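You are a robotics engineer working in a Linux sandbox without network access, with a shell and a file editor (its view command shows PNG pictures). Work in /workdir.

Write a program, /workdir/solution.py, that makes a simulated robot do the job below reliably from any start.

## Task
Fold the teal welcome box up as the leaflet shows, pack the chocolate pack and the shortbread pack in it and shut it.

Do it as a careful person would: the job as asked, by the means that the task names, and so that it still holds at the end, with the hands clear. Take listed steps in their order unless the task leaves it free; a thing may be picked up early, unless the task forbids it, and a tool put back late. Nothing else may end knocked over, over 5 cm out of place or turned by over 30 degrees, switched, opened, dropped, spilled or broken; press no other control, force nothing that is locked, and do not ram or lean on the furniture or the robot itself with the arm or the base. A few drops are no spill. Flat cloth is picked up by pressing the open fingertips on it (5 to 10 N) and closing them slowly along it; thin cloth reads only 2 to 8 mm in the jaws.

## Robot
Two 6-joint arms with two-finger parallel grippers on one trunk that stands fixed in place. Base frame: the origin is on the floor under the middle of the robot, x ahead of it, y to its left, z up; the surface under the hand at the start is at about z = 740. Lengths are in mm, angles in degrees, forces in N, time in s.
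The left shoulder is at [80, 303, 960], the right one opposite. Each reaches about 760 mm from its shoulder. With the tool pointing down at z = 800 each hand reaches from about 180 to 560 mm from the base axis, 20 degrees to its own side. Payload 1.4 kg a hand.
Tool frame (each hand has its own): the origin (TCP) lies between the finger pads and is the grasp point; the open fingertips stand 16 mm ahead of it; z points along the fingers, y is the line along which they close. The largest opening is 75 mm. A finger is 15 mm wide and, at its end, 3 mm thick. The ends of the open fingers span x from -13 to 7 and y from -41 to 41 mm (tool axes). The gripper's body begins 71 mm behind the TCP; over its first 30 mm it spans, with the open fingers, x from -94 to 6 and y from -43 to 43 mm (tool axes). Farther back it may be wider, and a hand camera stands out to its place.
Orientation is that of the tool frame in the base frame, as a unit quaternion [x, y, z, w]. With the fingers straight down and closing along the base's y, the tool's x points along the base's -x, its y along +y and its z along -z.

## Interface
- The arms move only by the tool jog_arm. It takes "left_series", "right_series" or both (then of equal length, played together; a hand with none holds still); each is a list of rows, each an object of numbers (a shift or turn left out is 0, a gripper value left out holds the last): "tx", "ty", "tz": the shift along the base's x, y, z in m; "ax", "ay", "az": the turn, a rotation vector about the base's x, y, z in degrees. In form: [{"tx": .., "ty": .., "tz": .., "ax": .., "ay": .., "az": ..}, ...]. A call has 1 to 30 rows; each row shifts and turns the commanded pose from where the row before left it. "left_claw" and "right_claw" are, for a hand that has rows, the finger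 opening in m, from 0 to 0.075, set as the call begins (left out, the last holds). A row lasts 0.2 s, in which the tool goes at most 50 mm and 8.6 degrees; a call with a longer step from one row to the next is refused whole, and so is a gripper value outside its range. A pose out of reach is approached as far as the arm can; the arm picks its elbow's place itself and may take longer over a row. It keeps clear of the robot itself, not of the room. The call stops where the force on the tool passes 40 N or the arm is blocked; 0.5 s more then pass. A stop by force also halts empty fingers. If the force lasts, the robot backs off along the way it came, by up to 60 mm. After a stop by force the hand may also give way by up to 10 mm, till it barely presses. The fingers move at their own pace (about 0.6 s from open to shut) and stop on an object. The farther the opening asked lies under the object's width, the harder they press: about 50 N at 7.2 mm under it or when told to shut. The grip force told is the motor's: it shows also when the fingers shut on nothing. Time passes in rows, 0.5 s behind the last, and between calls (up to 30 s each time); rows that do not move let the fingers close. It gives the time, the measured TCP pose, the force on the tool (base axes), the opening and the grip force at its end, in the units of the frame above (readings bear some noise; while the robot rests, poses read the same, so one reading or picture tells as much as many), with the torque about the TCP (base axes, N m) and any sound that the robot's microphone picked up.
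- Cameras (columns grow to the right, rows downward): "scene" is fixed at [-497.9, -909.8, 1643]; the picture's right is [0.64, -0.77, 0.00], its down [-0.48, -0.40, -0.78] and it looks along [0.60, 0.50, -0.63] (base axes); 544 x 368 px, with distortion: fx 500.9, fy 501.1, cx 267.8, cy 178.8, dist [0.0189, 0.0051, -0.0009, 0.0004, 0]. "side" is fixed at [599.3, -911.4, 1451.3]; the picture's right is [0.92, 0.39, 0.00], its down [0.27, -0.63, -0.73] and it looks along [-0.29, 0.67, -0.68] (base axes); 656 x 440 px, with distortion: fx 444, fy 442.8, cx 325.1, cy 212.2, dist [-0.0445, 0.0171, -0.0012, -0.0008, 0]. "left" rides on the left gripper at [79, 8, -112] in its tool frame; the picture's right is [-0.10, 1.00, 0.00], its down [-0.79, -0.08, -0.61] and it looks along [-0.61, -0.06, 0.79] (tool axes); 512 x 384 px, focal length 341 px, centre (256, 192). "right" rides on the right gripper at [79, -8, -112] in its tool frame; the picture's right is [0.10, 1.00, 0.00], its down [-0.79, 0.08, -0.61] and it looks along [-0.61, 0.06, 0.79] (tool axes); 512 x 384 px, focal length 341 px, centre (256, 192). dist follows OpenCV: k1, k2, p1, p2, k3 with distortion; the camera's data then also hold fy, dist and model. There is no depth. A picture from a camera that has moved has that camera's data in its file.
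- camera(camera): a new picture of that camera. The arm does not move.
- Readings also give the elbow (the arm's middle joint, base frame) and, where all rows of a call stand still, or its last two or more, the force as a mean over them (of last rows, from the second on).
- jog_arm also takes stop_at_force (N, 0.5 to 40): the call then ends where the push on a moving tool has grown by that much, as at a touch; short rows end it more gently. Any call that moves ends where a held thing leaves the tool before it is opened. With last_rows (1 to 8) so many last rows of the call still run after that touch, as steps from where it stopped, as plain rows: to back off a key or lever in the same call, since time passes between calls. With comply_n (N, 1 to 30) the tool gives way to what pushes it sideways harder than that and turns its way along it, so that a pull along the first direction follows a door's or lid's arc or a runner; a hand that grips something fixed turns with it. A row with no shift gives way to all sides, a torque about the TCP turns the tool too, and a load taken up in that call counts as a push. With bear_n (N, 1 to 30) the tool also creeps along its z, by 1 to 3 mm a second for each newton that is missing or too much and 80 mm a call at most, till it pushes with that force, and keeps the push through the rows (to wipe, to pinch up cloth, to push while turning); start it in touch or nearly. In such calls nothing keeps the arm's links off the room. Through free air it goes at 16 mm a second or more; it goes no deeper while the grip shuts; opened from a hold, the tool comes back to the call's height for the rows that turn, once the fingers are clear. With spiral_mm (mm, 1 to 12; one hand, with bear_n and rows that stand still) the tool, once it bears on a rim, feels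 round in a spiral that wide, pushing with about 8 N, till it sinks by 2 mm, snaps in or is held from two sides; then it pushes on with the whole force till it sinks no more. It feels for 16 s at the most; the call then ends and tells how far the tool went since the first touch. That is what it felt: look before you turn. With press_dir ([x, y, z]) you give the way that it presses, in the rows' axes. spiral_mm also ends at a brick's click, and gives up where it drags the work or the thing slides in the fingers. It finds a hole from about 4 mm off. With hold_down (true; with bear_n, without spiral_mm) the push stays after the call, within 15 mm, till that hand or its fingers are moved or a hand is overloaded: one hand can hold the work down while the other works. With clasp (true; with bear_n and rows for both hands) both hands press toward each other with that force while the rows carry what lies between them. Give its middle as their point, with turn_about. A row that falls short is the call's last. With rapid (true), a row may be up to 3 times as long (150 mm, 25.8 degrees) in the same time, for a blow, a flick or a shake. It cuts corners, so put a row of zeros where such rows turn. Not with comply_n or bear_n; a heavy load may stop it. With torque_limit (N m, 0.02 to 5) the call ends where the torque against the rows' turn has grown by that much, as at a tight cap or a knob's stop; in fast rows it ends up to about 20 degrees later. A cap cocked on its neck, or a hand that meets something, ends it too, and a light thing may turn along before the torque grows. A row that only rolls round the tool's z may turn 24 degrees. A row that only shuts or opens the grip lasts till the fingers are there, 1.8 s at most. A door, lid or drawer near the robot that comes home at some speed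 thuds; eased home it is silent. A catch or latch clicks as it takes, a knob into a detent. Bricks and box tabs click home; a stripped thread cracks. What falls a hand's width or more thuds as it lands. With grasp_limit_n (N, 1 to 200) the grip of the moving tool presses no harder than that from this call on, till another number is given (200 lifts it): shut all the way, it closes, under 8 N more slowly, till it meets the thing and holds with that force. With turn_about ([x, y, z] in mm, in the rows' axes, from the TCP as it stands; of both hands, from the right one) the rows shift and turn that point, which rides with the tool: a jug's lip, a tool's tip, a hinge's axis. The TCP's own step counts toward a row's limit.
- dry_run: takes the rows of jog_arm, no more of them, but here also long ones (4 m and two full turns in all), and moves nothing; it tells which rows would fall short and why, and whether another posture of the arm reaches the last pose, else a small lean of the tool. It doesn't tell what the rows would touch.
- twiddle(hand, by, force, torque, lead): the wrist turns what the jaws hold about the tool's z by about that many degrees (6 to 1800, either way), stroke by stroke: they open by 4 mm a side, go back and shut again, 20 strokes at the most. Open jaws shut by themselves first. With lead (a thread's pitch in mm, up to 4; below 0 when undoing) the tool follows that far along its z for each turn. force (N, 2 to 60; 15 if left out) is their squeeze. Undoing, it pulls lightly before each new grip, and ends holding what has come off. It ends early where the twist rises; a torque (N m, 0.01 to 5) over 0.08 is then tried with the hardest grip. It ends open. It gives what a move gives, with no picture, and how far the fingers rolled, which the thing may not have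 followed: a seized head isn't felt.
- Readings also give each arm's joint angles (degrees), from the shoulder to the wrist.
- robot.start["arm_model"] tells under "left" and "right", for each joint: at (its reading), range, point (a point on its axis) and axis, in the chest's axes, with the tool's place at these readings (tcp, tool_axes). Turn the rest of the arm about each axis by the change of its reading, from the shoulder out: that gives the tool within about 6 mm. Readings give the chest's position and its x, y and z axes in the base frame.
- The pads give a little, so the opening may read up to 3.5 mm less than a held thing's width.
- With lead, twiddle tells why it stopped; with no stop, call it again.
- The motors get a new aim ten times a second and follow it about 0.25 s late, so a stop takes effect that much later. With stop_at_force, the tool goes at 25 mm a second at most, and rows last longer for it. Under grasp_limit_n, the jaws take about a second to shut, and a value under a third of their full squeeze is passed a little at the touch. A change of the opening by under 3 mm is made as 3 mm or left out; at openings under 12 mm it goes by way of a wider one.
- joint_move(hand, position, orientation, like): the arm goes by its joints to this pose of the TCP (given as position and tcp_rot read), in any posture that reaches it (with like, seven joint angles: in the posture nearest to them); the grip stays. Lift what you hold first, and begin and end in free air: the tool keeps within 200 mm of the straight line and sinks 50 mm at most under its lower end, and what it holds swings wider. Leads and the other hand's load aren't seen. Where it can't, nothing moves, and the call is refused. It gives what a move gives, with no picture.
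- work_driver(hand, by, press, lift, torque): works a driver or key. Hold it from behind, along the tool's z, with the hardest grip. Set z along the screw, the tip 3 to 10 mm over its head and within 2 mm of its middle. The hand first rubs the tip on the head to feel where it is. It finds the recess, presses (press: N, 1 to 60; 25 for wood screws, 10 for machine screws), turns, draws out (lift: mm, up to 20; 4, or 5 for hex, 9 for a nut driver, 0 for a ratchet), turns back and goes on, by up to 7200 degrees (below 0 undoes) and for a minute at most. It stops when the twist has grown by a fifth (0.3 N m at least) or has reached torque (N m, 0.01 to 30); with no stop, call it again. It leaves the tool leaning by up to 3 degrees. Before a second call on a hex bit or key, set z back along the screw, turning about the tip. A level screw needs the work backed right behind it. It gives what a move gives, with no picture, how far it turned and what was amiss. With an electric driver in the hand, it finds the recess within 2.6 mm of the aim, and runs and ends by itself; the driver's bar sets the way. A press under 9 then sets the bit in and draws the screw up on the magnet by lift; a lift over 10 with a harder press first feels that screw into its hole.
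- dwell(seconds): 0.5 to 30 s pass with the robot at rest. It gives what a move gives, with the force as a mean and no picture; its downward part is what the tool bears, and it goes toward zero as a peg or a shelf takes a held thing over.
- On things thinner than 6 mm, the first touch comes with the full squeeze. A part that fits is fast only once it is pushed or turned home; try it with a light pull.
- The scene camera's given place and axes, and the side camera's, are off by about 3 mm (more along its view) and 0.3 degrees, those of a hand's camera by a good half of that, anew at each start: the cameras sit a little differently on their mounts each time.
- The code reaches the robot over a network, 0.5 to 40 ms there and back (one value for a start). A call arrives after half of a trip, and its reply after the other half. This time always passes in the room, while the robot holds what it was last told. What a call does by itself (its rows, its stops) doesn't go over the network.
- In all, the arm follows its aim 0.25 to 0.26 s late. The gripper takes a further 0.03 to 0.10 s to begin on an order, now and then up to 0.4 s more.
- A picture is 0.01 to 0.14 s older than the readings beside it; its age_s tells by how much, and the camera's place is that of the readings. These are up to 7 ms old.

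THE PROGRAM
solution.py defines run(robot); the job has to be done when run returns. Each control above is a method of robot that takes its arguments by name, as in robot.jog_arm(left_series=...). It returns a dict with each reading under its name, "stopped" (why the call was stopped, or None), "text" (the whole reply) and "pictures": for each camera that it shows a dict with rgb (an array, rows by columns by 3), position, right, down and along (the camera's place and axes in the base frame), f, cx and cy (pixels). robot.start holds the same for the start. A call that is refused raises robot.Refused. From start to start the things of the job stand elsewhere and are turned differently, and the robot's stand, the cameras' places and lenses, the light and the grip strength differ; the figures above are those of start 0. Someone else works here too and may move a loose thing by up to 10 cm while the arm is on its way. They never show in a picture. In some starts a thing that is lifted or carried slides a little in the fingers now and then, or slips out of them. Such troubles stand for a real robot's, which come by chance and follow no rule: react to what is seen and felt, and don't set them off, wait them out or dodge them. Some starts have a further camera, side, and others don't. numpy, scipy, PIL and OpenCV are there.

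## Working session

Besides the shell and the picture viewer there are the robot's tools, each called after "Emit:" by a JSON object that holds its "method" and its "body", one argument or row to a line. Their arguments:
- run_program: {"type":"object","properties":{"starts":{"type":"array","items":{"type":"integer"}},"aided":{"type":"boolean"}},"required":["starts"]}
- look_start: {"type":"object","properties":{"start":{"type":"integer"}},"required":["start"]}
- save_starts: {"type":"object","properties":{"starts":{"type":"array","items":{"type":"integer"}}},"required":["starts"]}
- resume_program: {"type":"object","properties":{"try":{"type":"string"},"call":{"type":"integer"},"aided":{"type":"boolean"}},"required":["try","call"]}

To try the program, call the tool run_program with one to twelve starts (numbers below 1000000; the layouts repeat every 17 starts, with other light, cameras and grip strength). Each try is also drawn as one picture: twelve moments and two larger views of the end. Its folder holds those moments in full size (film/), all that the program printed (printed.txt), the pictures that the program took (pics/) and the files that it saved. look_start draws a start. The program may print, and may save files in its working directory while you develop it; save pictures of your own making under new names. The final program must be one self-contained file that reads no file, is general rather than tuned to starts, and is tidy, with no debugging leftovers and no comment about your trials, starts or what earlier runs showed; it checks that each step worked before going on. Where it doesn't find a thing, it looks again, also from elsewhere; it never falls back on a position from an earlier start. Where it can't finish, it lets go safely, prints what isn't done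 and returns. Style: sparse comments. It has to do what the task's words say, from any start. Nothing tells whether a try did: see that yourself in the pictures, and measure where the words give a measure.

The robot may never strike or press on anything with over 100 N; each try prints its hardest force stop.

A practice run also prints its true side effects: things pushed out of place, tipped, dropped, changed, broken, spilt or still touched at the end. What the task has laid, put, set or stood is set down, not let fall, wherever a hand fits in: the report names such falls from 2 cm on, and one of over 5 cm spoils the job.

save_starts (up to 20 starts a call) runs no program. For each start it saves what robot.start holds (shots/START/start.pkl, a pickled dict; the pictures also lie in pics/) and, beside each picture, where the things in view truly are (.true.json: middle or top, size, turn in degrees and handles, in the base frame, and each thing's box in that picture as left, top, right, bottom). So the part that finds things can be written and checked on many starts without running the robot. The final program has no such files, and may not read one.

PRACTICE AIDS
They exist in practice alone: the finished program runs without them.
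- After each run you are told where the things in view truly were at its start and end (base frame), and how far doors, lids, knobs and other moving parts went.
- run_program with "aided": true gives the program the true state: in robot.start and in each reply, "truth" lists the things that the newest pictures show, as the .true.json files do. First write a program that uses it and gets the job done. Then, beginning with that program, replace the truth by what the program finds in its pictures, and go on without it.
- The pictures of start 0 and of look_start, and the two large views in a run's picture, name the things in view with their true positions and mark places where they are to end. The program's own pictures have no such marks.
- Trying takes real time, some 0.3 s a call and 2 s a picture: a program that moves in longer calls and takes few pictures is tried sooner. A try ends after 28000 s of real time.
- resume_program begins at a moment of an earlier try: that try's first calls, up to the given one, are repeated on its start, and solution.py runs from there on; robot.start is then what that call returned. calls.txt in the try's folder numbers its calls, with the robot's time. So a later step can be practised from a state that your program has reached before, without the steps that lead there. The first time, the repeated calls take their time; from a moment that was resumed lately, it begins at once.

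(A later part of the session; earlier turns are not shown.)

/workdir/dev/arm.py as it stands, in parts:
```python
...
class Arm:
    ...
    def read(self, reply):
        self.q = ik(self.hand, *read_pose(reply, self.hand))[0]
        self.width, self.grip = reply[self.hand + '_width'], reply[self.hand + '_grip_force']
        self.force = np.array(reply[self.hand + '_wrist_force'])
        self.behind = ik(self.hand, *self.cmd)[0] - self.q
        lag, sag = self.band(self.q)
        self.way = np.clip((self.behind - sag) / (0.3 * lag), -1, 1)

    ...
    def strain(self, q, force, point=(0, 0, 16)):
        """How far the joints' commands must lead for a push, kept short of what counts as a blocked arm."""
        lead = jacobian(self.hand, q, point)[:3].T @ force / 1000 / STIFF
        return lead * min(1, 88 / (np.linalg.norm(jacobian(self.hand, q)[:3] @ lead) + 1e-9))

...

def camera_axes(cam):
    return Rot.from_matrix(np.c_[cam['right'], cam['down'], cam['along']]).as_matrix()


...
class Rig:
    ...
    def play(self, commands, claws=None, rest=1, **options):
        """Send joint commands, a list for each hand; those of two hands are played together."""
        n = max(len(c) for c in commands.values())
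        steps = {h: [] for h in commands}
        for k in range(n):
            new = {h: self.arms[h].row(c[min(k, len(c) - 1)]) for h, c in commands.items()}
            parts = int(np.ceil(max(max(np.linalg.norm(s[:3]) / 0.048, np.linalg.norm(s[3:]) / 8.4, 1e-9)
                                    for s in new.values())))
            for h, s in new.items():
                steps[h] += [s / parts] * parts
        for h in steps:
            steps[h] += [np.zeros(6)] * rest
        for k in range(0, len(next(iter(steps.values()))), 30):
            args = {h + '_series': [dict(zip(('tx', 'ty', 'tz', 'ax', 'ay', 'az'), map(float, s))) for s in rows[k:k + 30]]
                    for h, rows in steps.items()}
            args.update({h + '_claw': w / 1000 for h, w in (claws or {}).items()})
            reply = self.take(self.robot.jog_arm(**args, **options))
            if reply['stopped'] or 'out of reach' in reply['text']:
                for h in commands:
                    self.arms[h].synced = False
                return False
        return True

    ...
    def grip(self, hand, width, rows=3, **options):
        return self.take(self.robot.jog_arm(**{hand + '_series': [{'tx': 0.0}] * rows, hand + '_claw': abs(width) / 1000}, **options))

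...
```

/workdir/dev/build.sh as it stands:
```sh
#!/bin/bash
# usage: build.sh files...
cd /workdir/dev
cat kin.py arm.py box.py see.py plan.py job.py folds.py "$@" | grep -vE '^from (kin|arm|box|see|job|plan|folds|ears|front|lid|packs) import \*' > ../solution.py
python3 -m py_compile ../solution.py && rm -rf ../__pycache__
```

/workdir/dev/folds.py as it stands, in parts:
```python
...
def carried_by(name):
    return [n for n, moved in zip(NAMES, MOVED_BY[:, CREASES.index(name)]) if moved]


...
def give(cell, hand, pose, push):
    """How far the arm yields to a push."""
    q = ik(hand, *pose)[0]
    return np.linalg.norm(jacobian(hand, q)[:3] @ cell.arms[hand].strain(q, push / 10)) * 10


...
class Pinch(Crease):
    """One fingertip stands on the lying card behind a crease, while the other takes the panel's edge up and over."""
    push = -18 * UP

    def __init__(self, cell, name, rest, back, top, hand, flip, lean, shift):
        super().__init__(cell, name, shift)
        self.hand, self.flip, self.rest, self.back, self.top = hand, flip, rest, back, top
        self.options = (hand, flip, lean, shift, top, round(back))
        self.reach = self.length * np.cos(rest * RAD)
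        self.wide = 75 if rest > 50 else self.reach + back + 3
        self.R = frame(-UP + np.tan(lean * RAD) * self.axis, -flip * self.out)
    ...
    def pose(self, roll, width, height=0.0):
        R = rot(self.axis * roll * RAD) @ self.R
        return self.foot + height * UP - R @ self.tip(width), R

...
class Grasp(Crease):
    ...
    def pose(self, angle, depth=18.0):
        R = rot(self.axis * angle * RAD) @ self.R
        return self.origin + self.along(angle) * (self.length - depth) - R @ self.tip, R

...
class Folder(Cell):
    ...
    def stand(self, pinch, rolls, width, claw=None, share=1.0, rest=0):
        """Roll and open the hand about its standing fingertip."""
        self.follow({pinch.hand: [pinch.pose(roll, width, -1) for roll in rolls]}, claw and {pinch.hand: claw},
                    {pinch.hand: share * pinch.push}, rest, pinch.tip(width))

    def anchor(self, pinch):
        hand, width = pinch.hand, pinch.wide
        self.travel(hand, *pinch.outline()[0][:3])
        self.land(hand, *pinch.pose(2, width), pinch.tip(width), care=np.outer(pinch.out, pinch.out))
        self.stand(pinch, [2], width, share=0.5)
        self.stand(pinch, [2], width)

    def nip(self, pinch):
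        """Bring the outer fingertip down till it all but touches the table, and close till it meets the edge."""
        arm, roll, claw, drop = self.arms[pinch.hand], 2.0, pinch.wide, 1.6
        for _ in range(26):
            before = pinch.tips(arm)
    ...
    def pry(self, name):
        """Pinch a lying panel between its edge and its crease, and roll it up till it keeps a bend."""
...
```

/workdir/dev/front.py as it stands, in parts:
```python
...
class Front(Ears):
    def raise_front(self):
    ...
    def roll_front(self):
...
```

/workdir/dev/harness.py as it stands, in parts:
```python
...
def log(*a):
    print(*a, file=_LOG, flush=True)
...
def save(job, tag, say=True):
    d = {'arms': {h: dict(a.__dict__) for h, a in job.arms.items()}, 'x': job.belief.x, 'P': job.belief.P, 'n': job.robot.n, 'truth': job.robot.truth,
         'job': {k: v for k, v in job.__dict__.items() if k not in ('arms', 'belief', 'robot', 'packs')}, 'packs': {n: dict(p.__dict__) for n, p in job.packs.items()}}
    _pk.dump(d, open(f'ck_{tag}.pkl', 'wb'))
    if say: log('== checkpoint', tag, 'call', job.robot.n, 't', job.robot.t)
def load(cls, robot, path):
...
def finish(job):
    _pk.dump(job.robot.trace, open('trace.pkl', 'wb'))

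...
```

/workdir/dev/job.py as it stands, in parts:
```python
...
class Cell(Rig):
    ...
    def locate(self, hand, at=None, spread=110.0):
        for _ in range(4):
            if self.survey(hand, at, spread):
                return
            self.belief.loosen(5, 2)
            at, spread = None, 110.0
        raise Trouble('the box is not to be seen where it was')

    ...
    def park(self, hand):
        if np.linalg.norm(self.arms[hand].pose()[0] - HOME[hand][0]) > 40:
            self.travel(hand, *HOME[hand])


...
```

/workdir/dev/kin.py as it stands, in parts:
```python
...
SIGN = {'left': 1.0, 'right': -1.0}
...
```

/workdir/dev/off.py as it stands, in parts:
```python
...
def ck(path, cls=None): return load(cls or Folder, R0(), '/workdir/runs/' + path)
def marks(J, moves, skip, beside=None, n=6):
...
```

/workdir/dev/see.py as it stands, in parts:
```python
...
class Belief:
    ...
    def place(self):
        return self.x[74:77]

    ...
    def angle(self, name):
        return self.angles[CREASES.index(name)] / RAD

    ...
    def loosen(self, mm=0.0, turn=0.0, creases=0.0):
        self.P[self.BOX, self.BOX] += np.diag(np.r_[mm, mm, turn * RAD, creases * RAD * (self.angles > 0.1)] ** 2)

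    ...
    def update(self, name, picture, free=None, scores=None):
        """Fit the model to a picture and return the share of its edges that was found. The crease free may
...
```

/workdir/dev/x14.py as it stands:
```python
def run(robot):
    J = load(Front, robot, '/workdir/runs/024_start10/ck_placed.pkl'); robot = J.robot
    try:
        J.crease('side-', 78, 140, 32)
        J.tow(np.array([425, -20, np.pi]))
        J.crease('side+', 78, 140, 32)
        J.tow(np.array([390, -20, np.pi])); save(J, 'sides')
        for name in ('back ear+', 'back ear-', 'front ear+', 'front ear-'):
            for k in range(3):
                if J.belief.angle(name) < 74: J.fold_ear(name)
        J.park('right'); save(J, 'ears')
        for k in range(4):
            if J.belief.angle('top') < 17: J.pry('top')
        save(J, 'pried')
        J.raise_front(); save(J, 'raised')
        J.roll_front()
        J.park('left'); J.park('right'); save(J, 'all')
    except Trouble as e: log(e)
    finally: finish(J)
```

```bash
cd /workdir/dev && sed -i 's/min(1, 88 \//min(1, 112 \//' arm.py && sed -i 's/push = -18 \* UP/push = -20 * UP/' folds.py && cat > o3.py <<'EOF'
exec(open('/workdir/dev/off.py').read())
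J = ck('046_start10/ck_ears.pkl', Front)
for x, y in ((406,-22),(380,-20),(350,-20),(400,20),(400,-60)):
    J.belief.place[:2] = x, y; print(x, y)
    ms=[Pinch(J, 'top', 0, 8, top, hand, flip, lean, shift) for hand in SIGN for flip in (1, -1) for top in (36,) for lean in (-35, -25, -12, 12, 25, 35) for shift in (0,-15,15)]
    for m in ms: m.options += (round(give(J, m.hand, m.pose(0,50), m.push)), round(give(J, m.hand, m.pose(36,50), m.push)))
    marks(J, ms, carried_by('top'), n=4)
EOF
./build.sh ears.py front.py harness.py xb.py x14.py && python3 o3.py
```

```text
406 -22
('left', -1, 25, 0, 36, 8, 92, 73) 0.59 -0.27 [2.41, 0.59, 2.4, 1.78]
('left', -1, 12, 15, 36, 8, 61, 70) 0.46 -0.32 [1.57, 0.46, 2.4, 3.27]
('left', -1, 35, -15, 36, 8, 116, 82) 0.28 -0.17 [2.07, 0.28, 2.4, 1.97]
('left', -1, 12, 0, 36, 8, 64, 73) -0.06 -0.33 [1.48, -0.06, 2.4, 3.99]
380 -20
('left', -1, 25, 0, 36, 8, 86, 68) 0.56 -0.28 [2.42, 0.59, 2.4, 0.56]
('left', -1, 12, 15, 36, 8, 56, 67) 0.46 -0.33 [1.7, 0.46, 2.4, 2.03]
('left', -1, 35, -15, 36, 8, 110, 76) 0.28 -0.19 [2.01, 0.28, 2.4, 0.82]
('left', -1, 12, 0, 36, 8, 59, 69) -0.06 -0.34 [1.64, -0.06, 2.4, 2.75]
350 -20
('left', -1, 12, 15, 36, 8, 51, 64) 0.46 -0.34 [1.79, 0.46, 1.94, 0.6]
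('right', -1, 25, 0, 36, 8, 107, 178) 0.59 0.03 [0.71, 0.59, 1.91, 0.74]
('left', -1, 12, 0, 36, 8, 54, 65) -0.06 -0.35 [1.75, -0.06, 2.4, 1.32]
('left', -1, 12, -15, 36, 8, 56, 67) -0.09 -0.33 [1.69, -0.09, 2.4, 2.03]
400 20
('left', -1, 25, 0, 36, 8, 89, 69) 0.59 -0.28 [2.4, 0.59, 2.4, 1.38]
('left', -1, 12, 15, 36, 8, 56, 65) 0.46 -0.34 [2.13, 0.46, 2.4, 2.98]
('left', -1, 35, -15, 36, 8, 114, 79) 0.28 -0.18 [1.97, 0.28, 2.4, 1.46]
('left', -1, 12, 0, 36, 8, 59, 67) -0.06 -0.35 [2.06, -0.06, 2.4, 3.69]
400 -60
('left', -1, 25, 0, 36, 8, 93, 76) 0.59 -0.26 [2.15, 0.59, 2.4, 1.64]
('left', -1, 12, 15, 36, 8, 63, 75) 0.46 -0.31 [1.06, 0.46, 2.4, 3.0]
('right', -1, 25, 0, 36, 8, 110, 172) 0.59 0.02 [1.03, 0.59, 2.4, 2.83]
('left', -1, 35, -15, 36, 8, 116, 84) 0.28 -0.17 [2.05, 0.28, 2.4, 1.95]
```

```bash
cd /workdir/dev && python3 - <<'EOF'
s = open('folds.py').read()
s = s.replace('''        self.stand(pinch, [2], width)

''', '''        self.stand(pinch, [2], width)
        if self.arms[hand].force[2] < 19:
            pinch.push = pinch.push * min(21 / max(self.arms[hand].force[2], 1), 1.35)
            self.stand(pinch, [2], width)

''')
open('folds.py','w').write(s)
EOF
cat > x14.py <<'EOF'
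def run(robot):
    J = load(Front, robot, '/workdir/runs/046_start10/ck_ears.pkl'); robot = J.robot
    try:
        for k in range(4):
            if J.belief.angle('top') < 17: J.pry('top')
        save(J, 'pried')
        J.raise_front(); save(J, 'raised')
        J.roll_front()
        J.park('left'); J.park('right'); save(J, 'all')
    except Trouble as e: log(e)
    finally: finish(J)
EOF
./build.sh ears.py front.py harness.py xb.py x14.py && python3 mock.py && cut -c1-130 /tmp/mock/log.txt | grep -E 'Trouble|no '
```

```text
mock calls 101 sim 118 real 8
```

Emit:
{"method": "resume_program", "body": {
  "try": "046_start10",
  "call": 312,
  "aided": true
}}

```text
start 10: the program crashed; ended at 666 s after 18 calls; force stops 0; side effects: gift roll is still touched; picture: runs/047_start10/film.png
truly, at the start (base frame, mm): teal welcome box middle [354.0, -43.0, 741.0], turned 177.0 degrees; chocolate pack middle [479.0, 314.0, 749.0], turned 81.0 degrees; teal welcome box inside top [354.0, -45.0, 743.0], turned 177.0 degrees; shortbread pack middle [265.0, 203.0, 750.0], turned 0.0 degrees; teal welcome box right side middle [238.0, -37.0, 741.0], turned to 0.0 degrees (shut 90.0, open 0.0); teal welcome box inner wall middle [363.0, 118.0, 741.0], turned to 0.0 degrees (shut 90.0, open 0.0); teal welcome box right front ear middle [244.0, 70.0, 741.0], turned to -0.0 degrees (shut 90.0, open 0.0); teal welcome box wall top middle [362.0, 91.0, 741.0], turned to -0.0 degrees (shut 90.0, open 0.0); teal welcome box right back ear middle [232.0, -142.0, 741.0], turned to 0.0 degrees (shut 90.0, open 0.0); teal welcome box front wall middle [360.0, 63.0, 741.0], turned to -0.0 degrees (shut 90.0, open 0.0); teal welcome box back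 wall middle [348.0, -150.0, 741.0], turned to -0.0 degrees (shut 90.0, open 0.0); teal welcome box left side middle [470.0, -50.0, 741.0], turned to 0.0 degrees (shut 90.0, open 0.0); teal welcome box right lid wing middle [237.0, -248.0, 741.0], turned to 0.0 degrees (shut 90.0, open 0.0); teal welcome box left front ear middle [476.0, 57.0, 741.0], turned to -0.0 degrees (shut 90.0, open 0.0); teal welcome box left back ear middle [464.0, -155.0, 741.0], turned to 0.0 degrees (shut 90.0, open 0.0); teal welcome box lid middle [342.0, -250.0, 741.0], turned to 0.0 degrees (shut 90.0, open 0.0)
truly, at the end (base frame, mm): teal welcome box middle [406.0, -25.0, 742.0], turned 178.0 degrees; chocolate pack middle [479.0, 314.0, 749.0], turned 81.0 degrees; teal welcome box inside top [406.0, -27.0, 743.0], turned 178.0 degrees; shortbread pack middle [265.0, 203.0, 750.0], turned 0.0 degrees; teal welcome box inner wall middle [412.0, 136.0, 741.0], turned to 0.7 degrees (shut 90.0, open 0.0); teal welcome box wall top middle [411.0, 109.0, 741.0], turned to -0.2 degrees (shut 90.0, open 0.0); teal welcome box front wall middle [410.0, 81.0, 742.0], turned to -0.2 degrees (shut 90.0, open 0.0); teal welcome box right front ear middle [340.0, 59.0, 772.0], turned to 82.9 degrees (shut 90.0, open 0.0); teal welcome box left front ear middle [476.0, 57.0, 770.0], turned to 77.6 degrees (shut 90.0, open 0.0); teal welcome box right side middle [309.0, -21.0, 766.0], turned to 76.9 degrees (shut 90.0, open 0.0); teal welcome box left side middle [501.0, -29.0, 766.0], turned to 81.1 degrees (shut 90.0, open 0.0); teal welcome box right back ear middle [332.0, -103.0, 772.0], turned to 84.1 degrees (shut 90.0, open 0.0); teal welcome box left back ear middle [471.0, -111.0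, 770.0], turned to 78.9 degrees (shut 90.0, open 0.0); teal welcome box back wall middle [401.0, -132.0, 742.0], turned to -0.5 degrees (shut 90.0, open 0.0); teal welcome box lid flap middle [394.0, -329.0, 742.0], turned to 0.2 degrees (shut 90.0, open 0.0); teal welcome box right lid wing middle [292.0, -231.0, 742.0], turned to 0.2 degrees (shut 90.0, open 0.0)
truly, parts that move: teal welcome box right side turns from 90 (shut) to 0 (open) degrees: 0 at the start, 0 to 135.4 on the way, 76.9 at the end; teal welcome box inner wall turns from 90 (shut) to 0 (open) degrees: 0 at the start, 0 to 0.7 on the way, 0.7 at the end; teal welcome box right front ear turns from 90 (shut) to 0 (open) degrees: -0 at the start, -2.6 to 140.5 on the way, 82.9 at the end; teal welcome box wall top turns from 90 (shut) to 0 (open) degrees: -0 at the start, -0.2 to 3.6 on the way, -0.2 at the end; teal welcome box right back ear turns from 90 (shut) to 0 (open) degrees: 0 at the start, -2.6 to 142.5 on the way, 84.1 at the end; teal welcome box front wall turns from 90 (shut) to 0 (open) degrees: -0 at the start, -0.4 to 2.2 on the way, -0.2 at the end; teal welcome box back wall turns from 90 (shut) to 0 (open) degrees: -0 at the start, -6.5 to 0.2 on the way, -0.5 at the end; teal welcome box left side turns from 90 (shut) to 0 (open) degrees: 0 at the start, 0 to 139 on the way, 81.1 at the end
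Traceback (most recent call last):
  File "solution.py", line 1846, in run
    if J.belief.angle('top') < 17: J.pry('top')
                                   ~~~~~^^^^^^^
  File "solution.py", line 1463, in pry
    self.leave(pinch, roll, claw + 12)
    ~~~~~~~~~~^^^^^^^^^^^^^^^^^^^^^^^^
  File "solution.py", line 1440, in leave
    self.stand(pinch, [roll], w, w, 0.6)
    ~~~~~~~~~~^^^^^^^^^^^^^^^^^^^^^^^^^^
  File "solution.py", line 1400, in stand
    self.follow({pinch.hand: [pinch.pose(roll, width, -1) for roll in rolls]}, claw and {pinch.hand: claw},
    ~~~~~~~~~~~^^^^^^^^^^^^^^^^^^^^^^^^^^^^^^^^^^^^^^^^^^^^^^^^^^^^^^^^^^^^^^^^^^^^^^^^^^^^^^^^^^^^^^^^^^^^
  File "solution.py", line 325, in follow
    return self.play(commands, claws, rest, **options)
           ~~~~~~~~~^^^^^^^^^^^^^^^^^^^^^^^^^^^^^^^^^^
  File "solution.py", line 309, in play
    reply = self.take(self.robot.jog_arm(**args, **options))
                      ~~~~~~~~~~~~~~~~~~^^^^^^^^^^^^^^^^^^^
  File "solution.py", line 1754, in call
    r = f(**k); self.n += 1; self.note(r); self.t = r.get('time', self.t)
Refused: 0.07779642836229801 is not a number from 0 to 0.075
```

```bash
cd /workdir && dev/L 150 250 's/ T \([0-9]*,-*[0-9]*\) y/ \1 y/; s/; the commanded.*//' | grep -vE '^look| nip.* g 0'
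```

```text
047_start10
312 bend the top  ('left', -1, 25, 0, 36, 8) 0.59 407,-29 y178 side+=77 side-=81 fear+=83 fear-=78 bear+=84 bear-=79
323  nip in -4.3 -4.5 out 58.8 -6.2 w 60.1 g 1.4 F 16 -2.5 406,-28 y178 
325  nip in -2.9 -4.6 out 53.6 -6.1 w 53.5 g 1.0 F 15 -2.5 406,-27 y178 
326  nip in -2.1 -4.8 out 51.5 -6.3 w 50.6 g 1.3 F 16 -2.5 406,-26 y178 
328  roll 0  406,-25 y178 
```

```bash
cd /workdir/dev && python3 - <<'EOF'
s = open('arm.py').read()
s = s.replace("args.update({h + '_claw': w / 1000 for h, w in (claws or {}).items()})", "args.update({h + '_claw': claw_value(w) for h, w in (claws or {}).items()})")
s = s.replace("hand + '_claw': abs(width) / 1000}", "hand + '_claw': claw_value(width)}")
s = s.replace('''def camera_axes(cam):''', '''def claw_value(width):
    return float(np.clip(width, 0, 75)) / 1000


def camera_axes(cam):''')
open('arm.py','w').write(s)
s = open('xb.py').read()
s += '''def fresh(cls, robot, path, hand='left'):
    J = load(cls, robot, '/workdir/runs/' + path)
    for a in J.arms.values():
        if not MOCK and a.hand + '_position' in robot.start: a.read(robot.start)
    J.belief.loosen(5, 2, 3); J.locate(hand)
    return J
'''
open('xb.py','w').write(s)
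EOF
sed -i "s#J = load(Front, robot, '/workdir/runs/046_start10/ck_ears.pkl')#J = fresh(Front, robot, '046_start10/ck_ears.pkl')#" x14.py
./build.sh ears.py front.py harness.py xb.py x14.py && python3 mock.py && cut -c1-130 /tmp/mock/log.txt | grep -E 'Trouble|no '
```

```text
mock calls 102 sim 112 real 9
```

Emit:
{"method": "resume_program", "body": {
  "try": "046_start10",
  "call": 312,
  "aided": true
}}

```text
start 10: the program ran to its end; ended at 895 s after 156 calls; force stops 0; side effects: none; picture: runs/048_start10/film.png
truly, at the start (base frame, mm): teal welcome box middle [354.0, -43.0, 741.0], turned 177.0 degrees; chocolate pack middle [479.0, 314.0, 749.0], turned 81.0 degrees; teal welcome box inside top [354.0, -45.0, 743.0], turned 177.0 degrees; shortbread pack middle [265.0, 203.0, 750.0], turned 0.0 degrees; teal welcome box right side middle [238.0, -37.0, 741.0], turned to 0.0 degrees (shut 90.0, open 0.0); teal welcome box inner wall middle [363.0, 118.0, 741.0], turned to 0.0 degrees (shut 90.0, open 0.0); teal welcome box right front ear middle [244.0, 70.0, 741.0], turned to -0.0 degrees (shut 90.0, open 0.0); teal welcome box wall top middle [362.0, 91.0, 741.0], turned to -0.0 degrees (shut 90.0, open 0.0); teal welcome box right back ear middle [232.0, -142.0, 741.0], turned to 0.0 degrees (shut 90.0, open 0.0); teal welcome box front wall middle [360.0, 63.0, 741.0], turned to -0.0 degrees (shut 90.0, open 0.0); teal welcome box back wall middle [348.0, -150.0, 741.0], turned to -0.0 degrees (shut 90.0, open 0.0); teal welcome box left side middle [470.0, -50.0, 741.0], turned to 0.0 degrees (shut 90.0, open 0.0); teal welcome box right lid wing middle [237.0, -248.0, 741.0], turned to 0.0 degrees (shut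 90.0, open 0.0); teal welcome box left front ear middle [476.0, 57.0, 741.0], turned to -0.0 degrees (shut 90.0, open 0.0); teal welcome box left back ear middle [464.0, -155.0, 741.0], turned to 0.0 degrees (shut 90.0, open 0.0); teal welcome box lid middle [342.0, -250.0, 741.0], turned to 0.0 degrees (shut 90.0, open 0.0)
truly, at the end (base frame, mm): teal welcome box middle [403.0, -18.0, 742.0], turned 177.0 degrees; chocolate pack middle [479.0, 314.0, 749.0], turned 81.0 degrees; teal welcome box inside top [403.0, -19.0, 743.0], turned 177.0 degrees; shortbread pack middle [265.0, 203.0, 750.0], turned 0.0 degrees; teal welcome box lid flap middle [390.0, -321.0, 742.0], turned to 0.2 degrees (shut 90.0, open 0.0); teal welcome box right lid wing middle [288.0, -223.0, 742.0], turned to 0.3 degrees (shut 90.0, open 0.0); teal welcome box lid middle [394.0, -225.0, 741.0], turned to 0.0 degrees (shut 90.0, open 0.0); teal welcome box left lid wing middle [500.0, -232.0, 742.0], turned to 0.1 degrees (shut 90.0, open 0.0); teal welcome box right back ear middle [329.0, -95.0, 772.0], turned to 83.9 degrees (shut 90.0, open 0.0); teal welcome box inner wall middle [409.0, 107.0, 779.0], turned to 7.9 degrees (shut 90.0, open 0.0); teal welcome box back wall middle [398.0, -124.0, 742.0], turned to -0.1 degrees (shut 90.0, open 0.0); teal welcome box wall top middle [409.0, 112.0, 752.0], turned to 86.4 degrees (shut 90.0, open 0.0); teal welcome box right front ear middle [338.0, 67.0, 772.0], turned to 83.1 degrees (shut 90.0, open 0.0); teal welcome box left back ear middle [469.0, -104.0, 771.0], turned to 78.7 degrees (shut 90.0, open 0.0); teal welcome box front wall middle [408.0, 88.0, 745.0], turned to 7.9 degrees (shut 90.0, open 0.0); teal welcome box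 left front ear middle [475.0, 64.0, 771.0], turned to 77.8 degrees (shut 90.0, open 0.0)
truly, parts that move: teal welcome box right side turns from 90 (shut) to 0 (open) degrees: 0 at the start, 0 to 76.9 on the way, 76.8 at the end; teal welcome box inner wall turns from 90 (shut) to 0 (open) degrees: 0 at the start, -1.5 to 19.8 on the way, 7.9 at the end; teal welcome box right front ear turns from 90 (shut) to 0 (open) degrees: -0 at the start, -0 to 96.1 on the way, 83.1 at the end; teal welcome box wall top turns from 90 (shut) to 0 (open) degrees: -0 at the start, -0 to 146.9 on the way, 86.4 at the end; teal welcome box right back ear turns from 90 (shut) to 0 (open) degrees: 0 at the start, 0 to 84.2 on the way, 83.9 at the end; teal welcome box front wall turns from 90 (shut) to 0 (open) degrees: -0 at the start, -0.4 to 23.8 on the way, 7.9 at the end; teal welcome box back wall turns from 90 (shut) to 0 (open) degrees: -0 at the start, -1.1 to 9.4 on the way, -0.1 at the end; teal welcome box left side turns from 90 (shut) to 0 (open) degrees: 0 at the start, 0 to 81.1 on the way, 79.4 at the end
```

```bash
cd /workdir && dev/L 150 250 's/ T \([0-9]*,-*[0-9]*\) y/ \1 y/; s/; the commanded.*//' | grep -vE '^look| nip.* g 0'
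```

```text
048_start10
314 bend the top  ('left', -1, 25, 0, 36, 8) 0.6 407,-29 y178 
326  nip in -1.4 -5.0 out 57.6 -6.6 w 56.1 g 1.2 F 17 -2.8 406,-27 y178 
329  nip in 0.6 -5.0 out 51.6 -5.7 w 48.0 g 3.7 F 17 -2.8 405,-26 y178 
330  roll -0  405,-26 y178 
   seen top 0 true 0 in 2 ck 336
336 bend the top  ('left', -1, 25, 0, 36, 8) 0.59 405,-26 y178 
345  nip in -6.0 -5.3 out 60.1 -7.5 w 63.1 g 1.3 F 16 -1.9 405,-25 y178 
347  nip in -4.2 -5.3 out 55.3 -6.8 w 56.5 g 1.0 F 16 -1.9 405,-24 y178 
348  nip in -3.8 -5.4 out 53.1 -6.3 w 53.9 g 2.9 F 18 -1.9 405,-23 y178 
349  nip in -2.1 -5.4 out 52.8 -5.9 w 51.9 g 10.8 F 19 -1.9 405,-23 y178 
358  roll 36  52/10 52/10 52/10 52/8 52/8 51/6 51/6 51/5 51/4 405,-23 y178 top=26 inner=15
   seen top 9 true 10 in 2 ck 364
364 bend the top  ('left', -1, 25, 0, 36, 8) 0.6 405,-22 y178 
376  nip in -5.6 -5.5 out 51.3 -7.0 w 53.9 g 4.0 F 17 -2.0 404,-20 y178 
377  nip in -3.8 -5.5 out 50.7 -6.4 w 51.5 g 8.7 F 18 -2.0 404,-20 y178 
386  roll 36  52/10 52/9 51/8 51/8 51/7 51/6 51/5 51/4 50/2 404,-20 y178 top=35 inner=13
   seen top 15 true 16 in 2 ck 392
392 bend the top  ('left', -1, 25, 0, 36, 8) 0.62 404,-20 y178 
401  nip in -8.2 -5.2 out 56.0 -7.2 w 61.2 g 1.1 F 17 -1.5 404,-19 y178 
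403  nip in -6.8 -5.3 out 50.8 -6.6 w 54.6 g 1.1 F 16 -1.5 403,-18 y178 
404  nip in -6.2 -5.3 out 50.0 -6.3 w 53.2 g 10.1 F 18 -1.5 403,-18 y178 
411  roll 27  53/9 53/8 53/7 53/6 52/4 52/3 52/1 403,-18 y178 top=35 inner=10
   seen top 15 true 16 in 2 ck 417
== checkpoint pried call 417 t 785.3
417 pair  ('left', -1, 30, 0, 65, 130) 0.97 ('right', 40, 210, 60, 20, 180) 0.97 403,-17 y178 
424 down tip [  -6.7 -160.6   15. ] w 59.6 [ 1.5  0.7 -0.5] 12.9 403,-17 y178 
426 shut tip [ -14.7 -150.3   43.6] w 2.0 57.9 408,-19 y177 front=8 top=36 inner=20
427 bend 105 tip [ -14.3 -120.1   53.2] w 2.0 408,-19 y177 front=12 top=73
428 carried tip [ -13.8 -105.5   81. ] w 2.0 408,-20 y177 z755 t8 top=80 back=6 lid=2
429 carried tip [-13.4 -84.1  94.6] w 2.0 408,-21 y177 z762 t13 front=21 top=91 inner=13 back=9
430 held tip [-12.9 -83.5  94.9] w 2.0 407,-21 y177 z761 t12 front=24 top=89
431 back tip [  -8.1 -104.1   79.1] w 2.0 403,-18 y178 z752 t6 front=19 top=83 back=4
   seen front 8 true 9 in 2 ck 436
== checkpoint raised call 436 t 837.0
436 pair  ('left', -1, 0, 35) 1 ('right', 40, 160, 60, 20, 180) 1.0 403,-17 y178 
443 over tip [   5.7 -139.9   50.4] w 48.0 403,-18 y178 z746 t3 front=16 top=74 inner=10 back=3
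444 over tip [   4.6 -105.1   53.4] w 48.0 403,-18 y178 z747 t4 front=23 top=100 inner=14
445 over tip [  3.5 -76.8  38.1] w 48.2 403,-17 y178 fear+=94 fear-=94 front=12 top=129 back=-0
447 roll 110 tip [  4.8 -77.3  26.9] w 42.9 0.1  403,-17 y178 front=4 top=139
449 roll 125 tip [  5.  -78.4  23.5] w 37.0 0.6  403,-17 y178 front=6
451 roll 140 tip [  5.5 -80.8  20.8] w 29.9 0.3  403,-17 y178 fear+=95 fear-=96
453 roll 152 tip [  5.5 -82.8  19. ] w 24.0 0.8  403,-17 y178 top=141
455 roll 164 tip [  5.8 -85.1  18.5] w 18.0 0.2  403,-17 y178 front=8
457 roll 172 tip [  6.  -86.3  17.9] w 14.3 3.6  403,-17 y178 fear+=91 fear-=91 front=1
459 roll 180 tip [  6.2 -84.3  15.3] w 11.4 14.4  403,-17 y178 fear+=94 fear-=94 top=147
460 squeeze tip [  5.9 -84.2  17.9] w 9.2 24.4  403,-17 y178 fear+=92 fear-=92 inner=11
462 open tip [  5.7 -83.8  18.1] w 24.2 0.0  403,-17 y178 fear+=90 fear-=90 top=141
== checkpoint all call 468 t 894.9
```

```bash
cd /workdir; ls; ls dev; wc -l dev/*.py; cat dev/build.sh
```

```text
dev
pics
runs
shots
solution.py
start0
L
a1.py
a10.py
a11.py
a12.py
a2.py
a3.py
a4.py
a5.py
a6.py
a7.py
a8.py
a9.py
arm.py
box.py
box0.py
build.sh
e1.py
e2.py
e3.py
ears.py
f1.py
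folds.py
front.py
geo.py
harness.py
job.py
k0.py
kin.py
lift.py
mock.py
o1.py
o2.py
o3.py
off.py
old_box.py
old_folds.py
old_folds2.py
old_folds3.py
old_folds4.py
old_folds5.py
old_see.py
plan.py
pry.py
rect.py
see.py
sheet.py
t1.py
t2.py
tr.py
vt.py
vt2.py
x0.py
x1.py
x10.py
x11.py
x12.py
x13.py
x14.py
x2.py
x3.py
x4.py
x5.py
x6.py
x7.py
x8.py
x9.py
xb.py
    23 dev/a1.py
    13 dev/a10.py
    16 dev/a11.py
    16 dev/a12.py
    24 dev/a2.py
    28 dev/a3.py
    26 dev/a4.py
    24 dev/a5.py
    17 dev/a6.py
    25 dev/a7.py
    12 dev/a8.py
    10 dev/a9.py
   288 dev/arm.py
   103 dev/box.py
    68 dev/box0.py
    44 dev/e1.py
    47 dev/e2.py
    22 dev/e3.py
    98 dev/ears.py
    25 dev/f1.py
   379 dev/folds.py
   106 dev/front.py
    43 dev/geo.py
    68 dev/harness.py
   187 dev/job.py
    24 dev/k0.py
    92 dev/kin.py
    96 dev/lift.py
    24 dev/mock.py
    14 dev/o1.py
    12 dev/o2.py
     7 dev/o3.py
    16 dev/off.py
    97 dev/old_box.py
   171 dev/old_folds.py
   208 dev/old_folds2.py
   361 dev/old_folds3.py
   374 dev/old_folds4.py
   309 dev/old_folds5.py
   307 dev/old_see.py
   109 dev/plan.py
    81 dev/pry.py
    49 dev/rect.py
   385 dev/see.py
     8 dev/sheet.py
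    28 dev/t1.py
    17 dev/t2.py
    11 dev/tr.py
    30 dev/vt.py
    23 dev/vt2.py
    29 dev/x0.py
    39 dev/x1.py
    14 dev/x10.py
     9 dev/x11.py
    10 dev/x12.py
     8 dev/x13.py
    11 dev/x14.py
    28 dev/x2.py
    43 dev/x3.py
    47 dev/x4.py
    20 dev/x5.py
    20 dev/x6.py
    13 dev/x7.py
    33 dev/x8.py
    21 dev/x9.py
    44 dev/xb.py
  4954 total
#!/bin/bash
# usage: build.sh files...
cd /workdir/dev
cat kin.py arm.py box.py see.py plan.py job.py folds.py "$@" | grep -vE '^from (kin|arm|box|see|job|plan|folds|ears|front|lid|packs) import \*' > ../solution.py
python3 -m py_compile ../solution.py && rm -rf ../__pycache__
```

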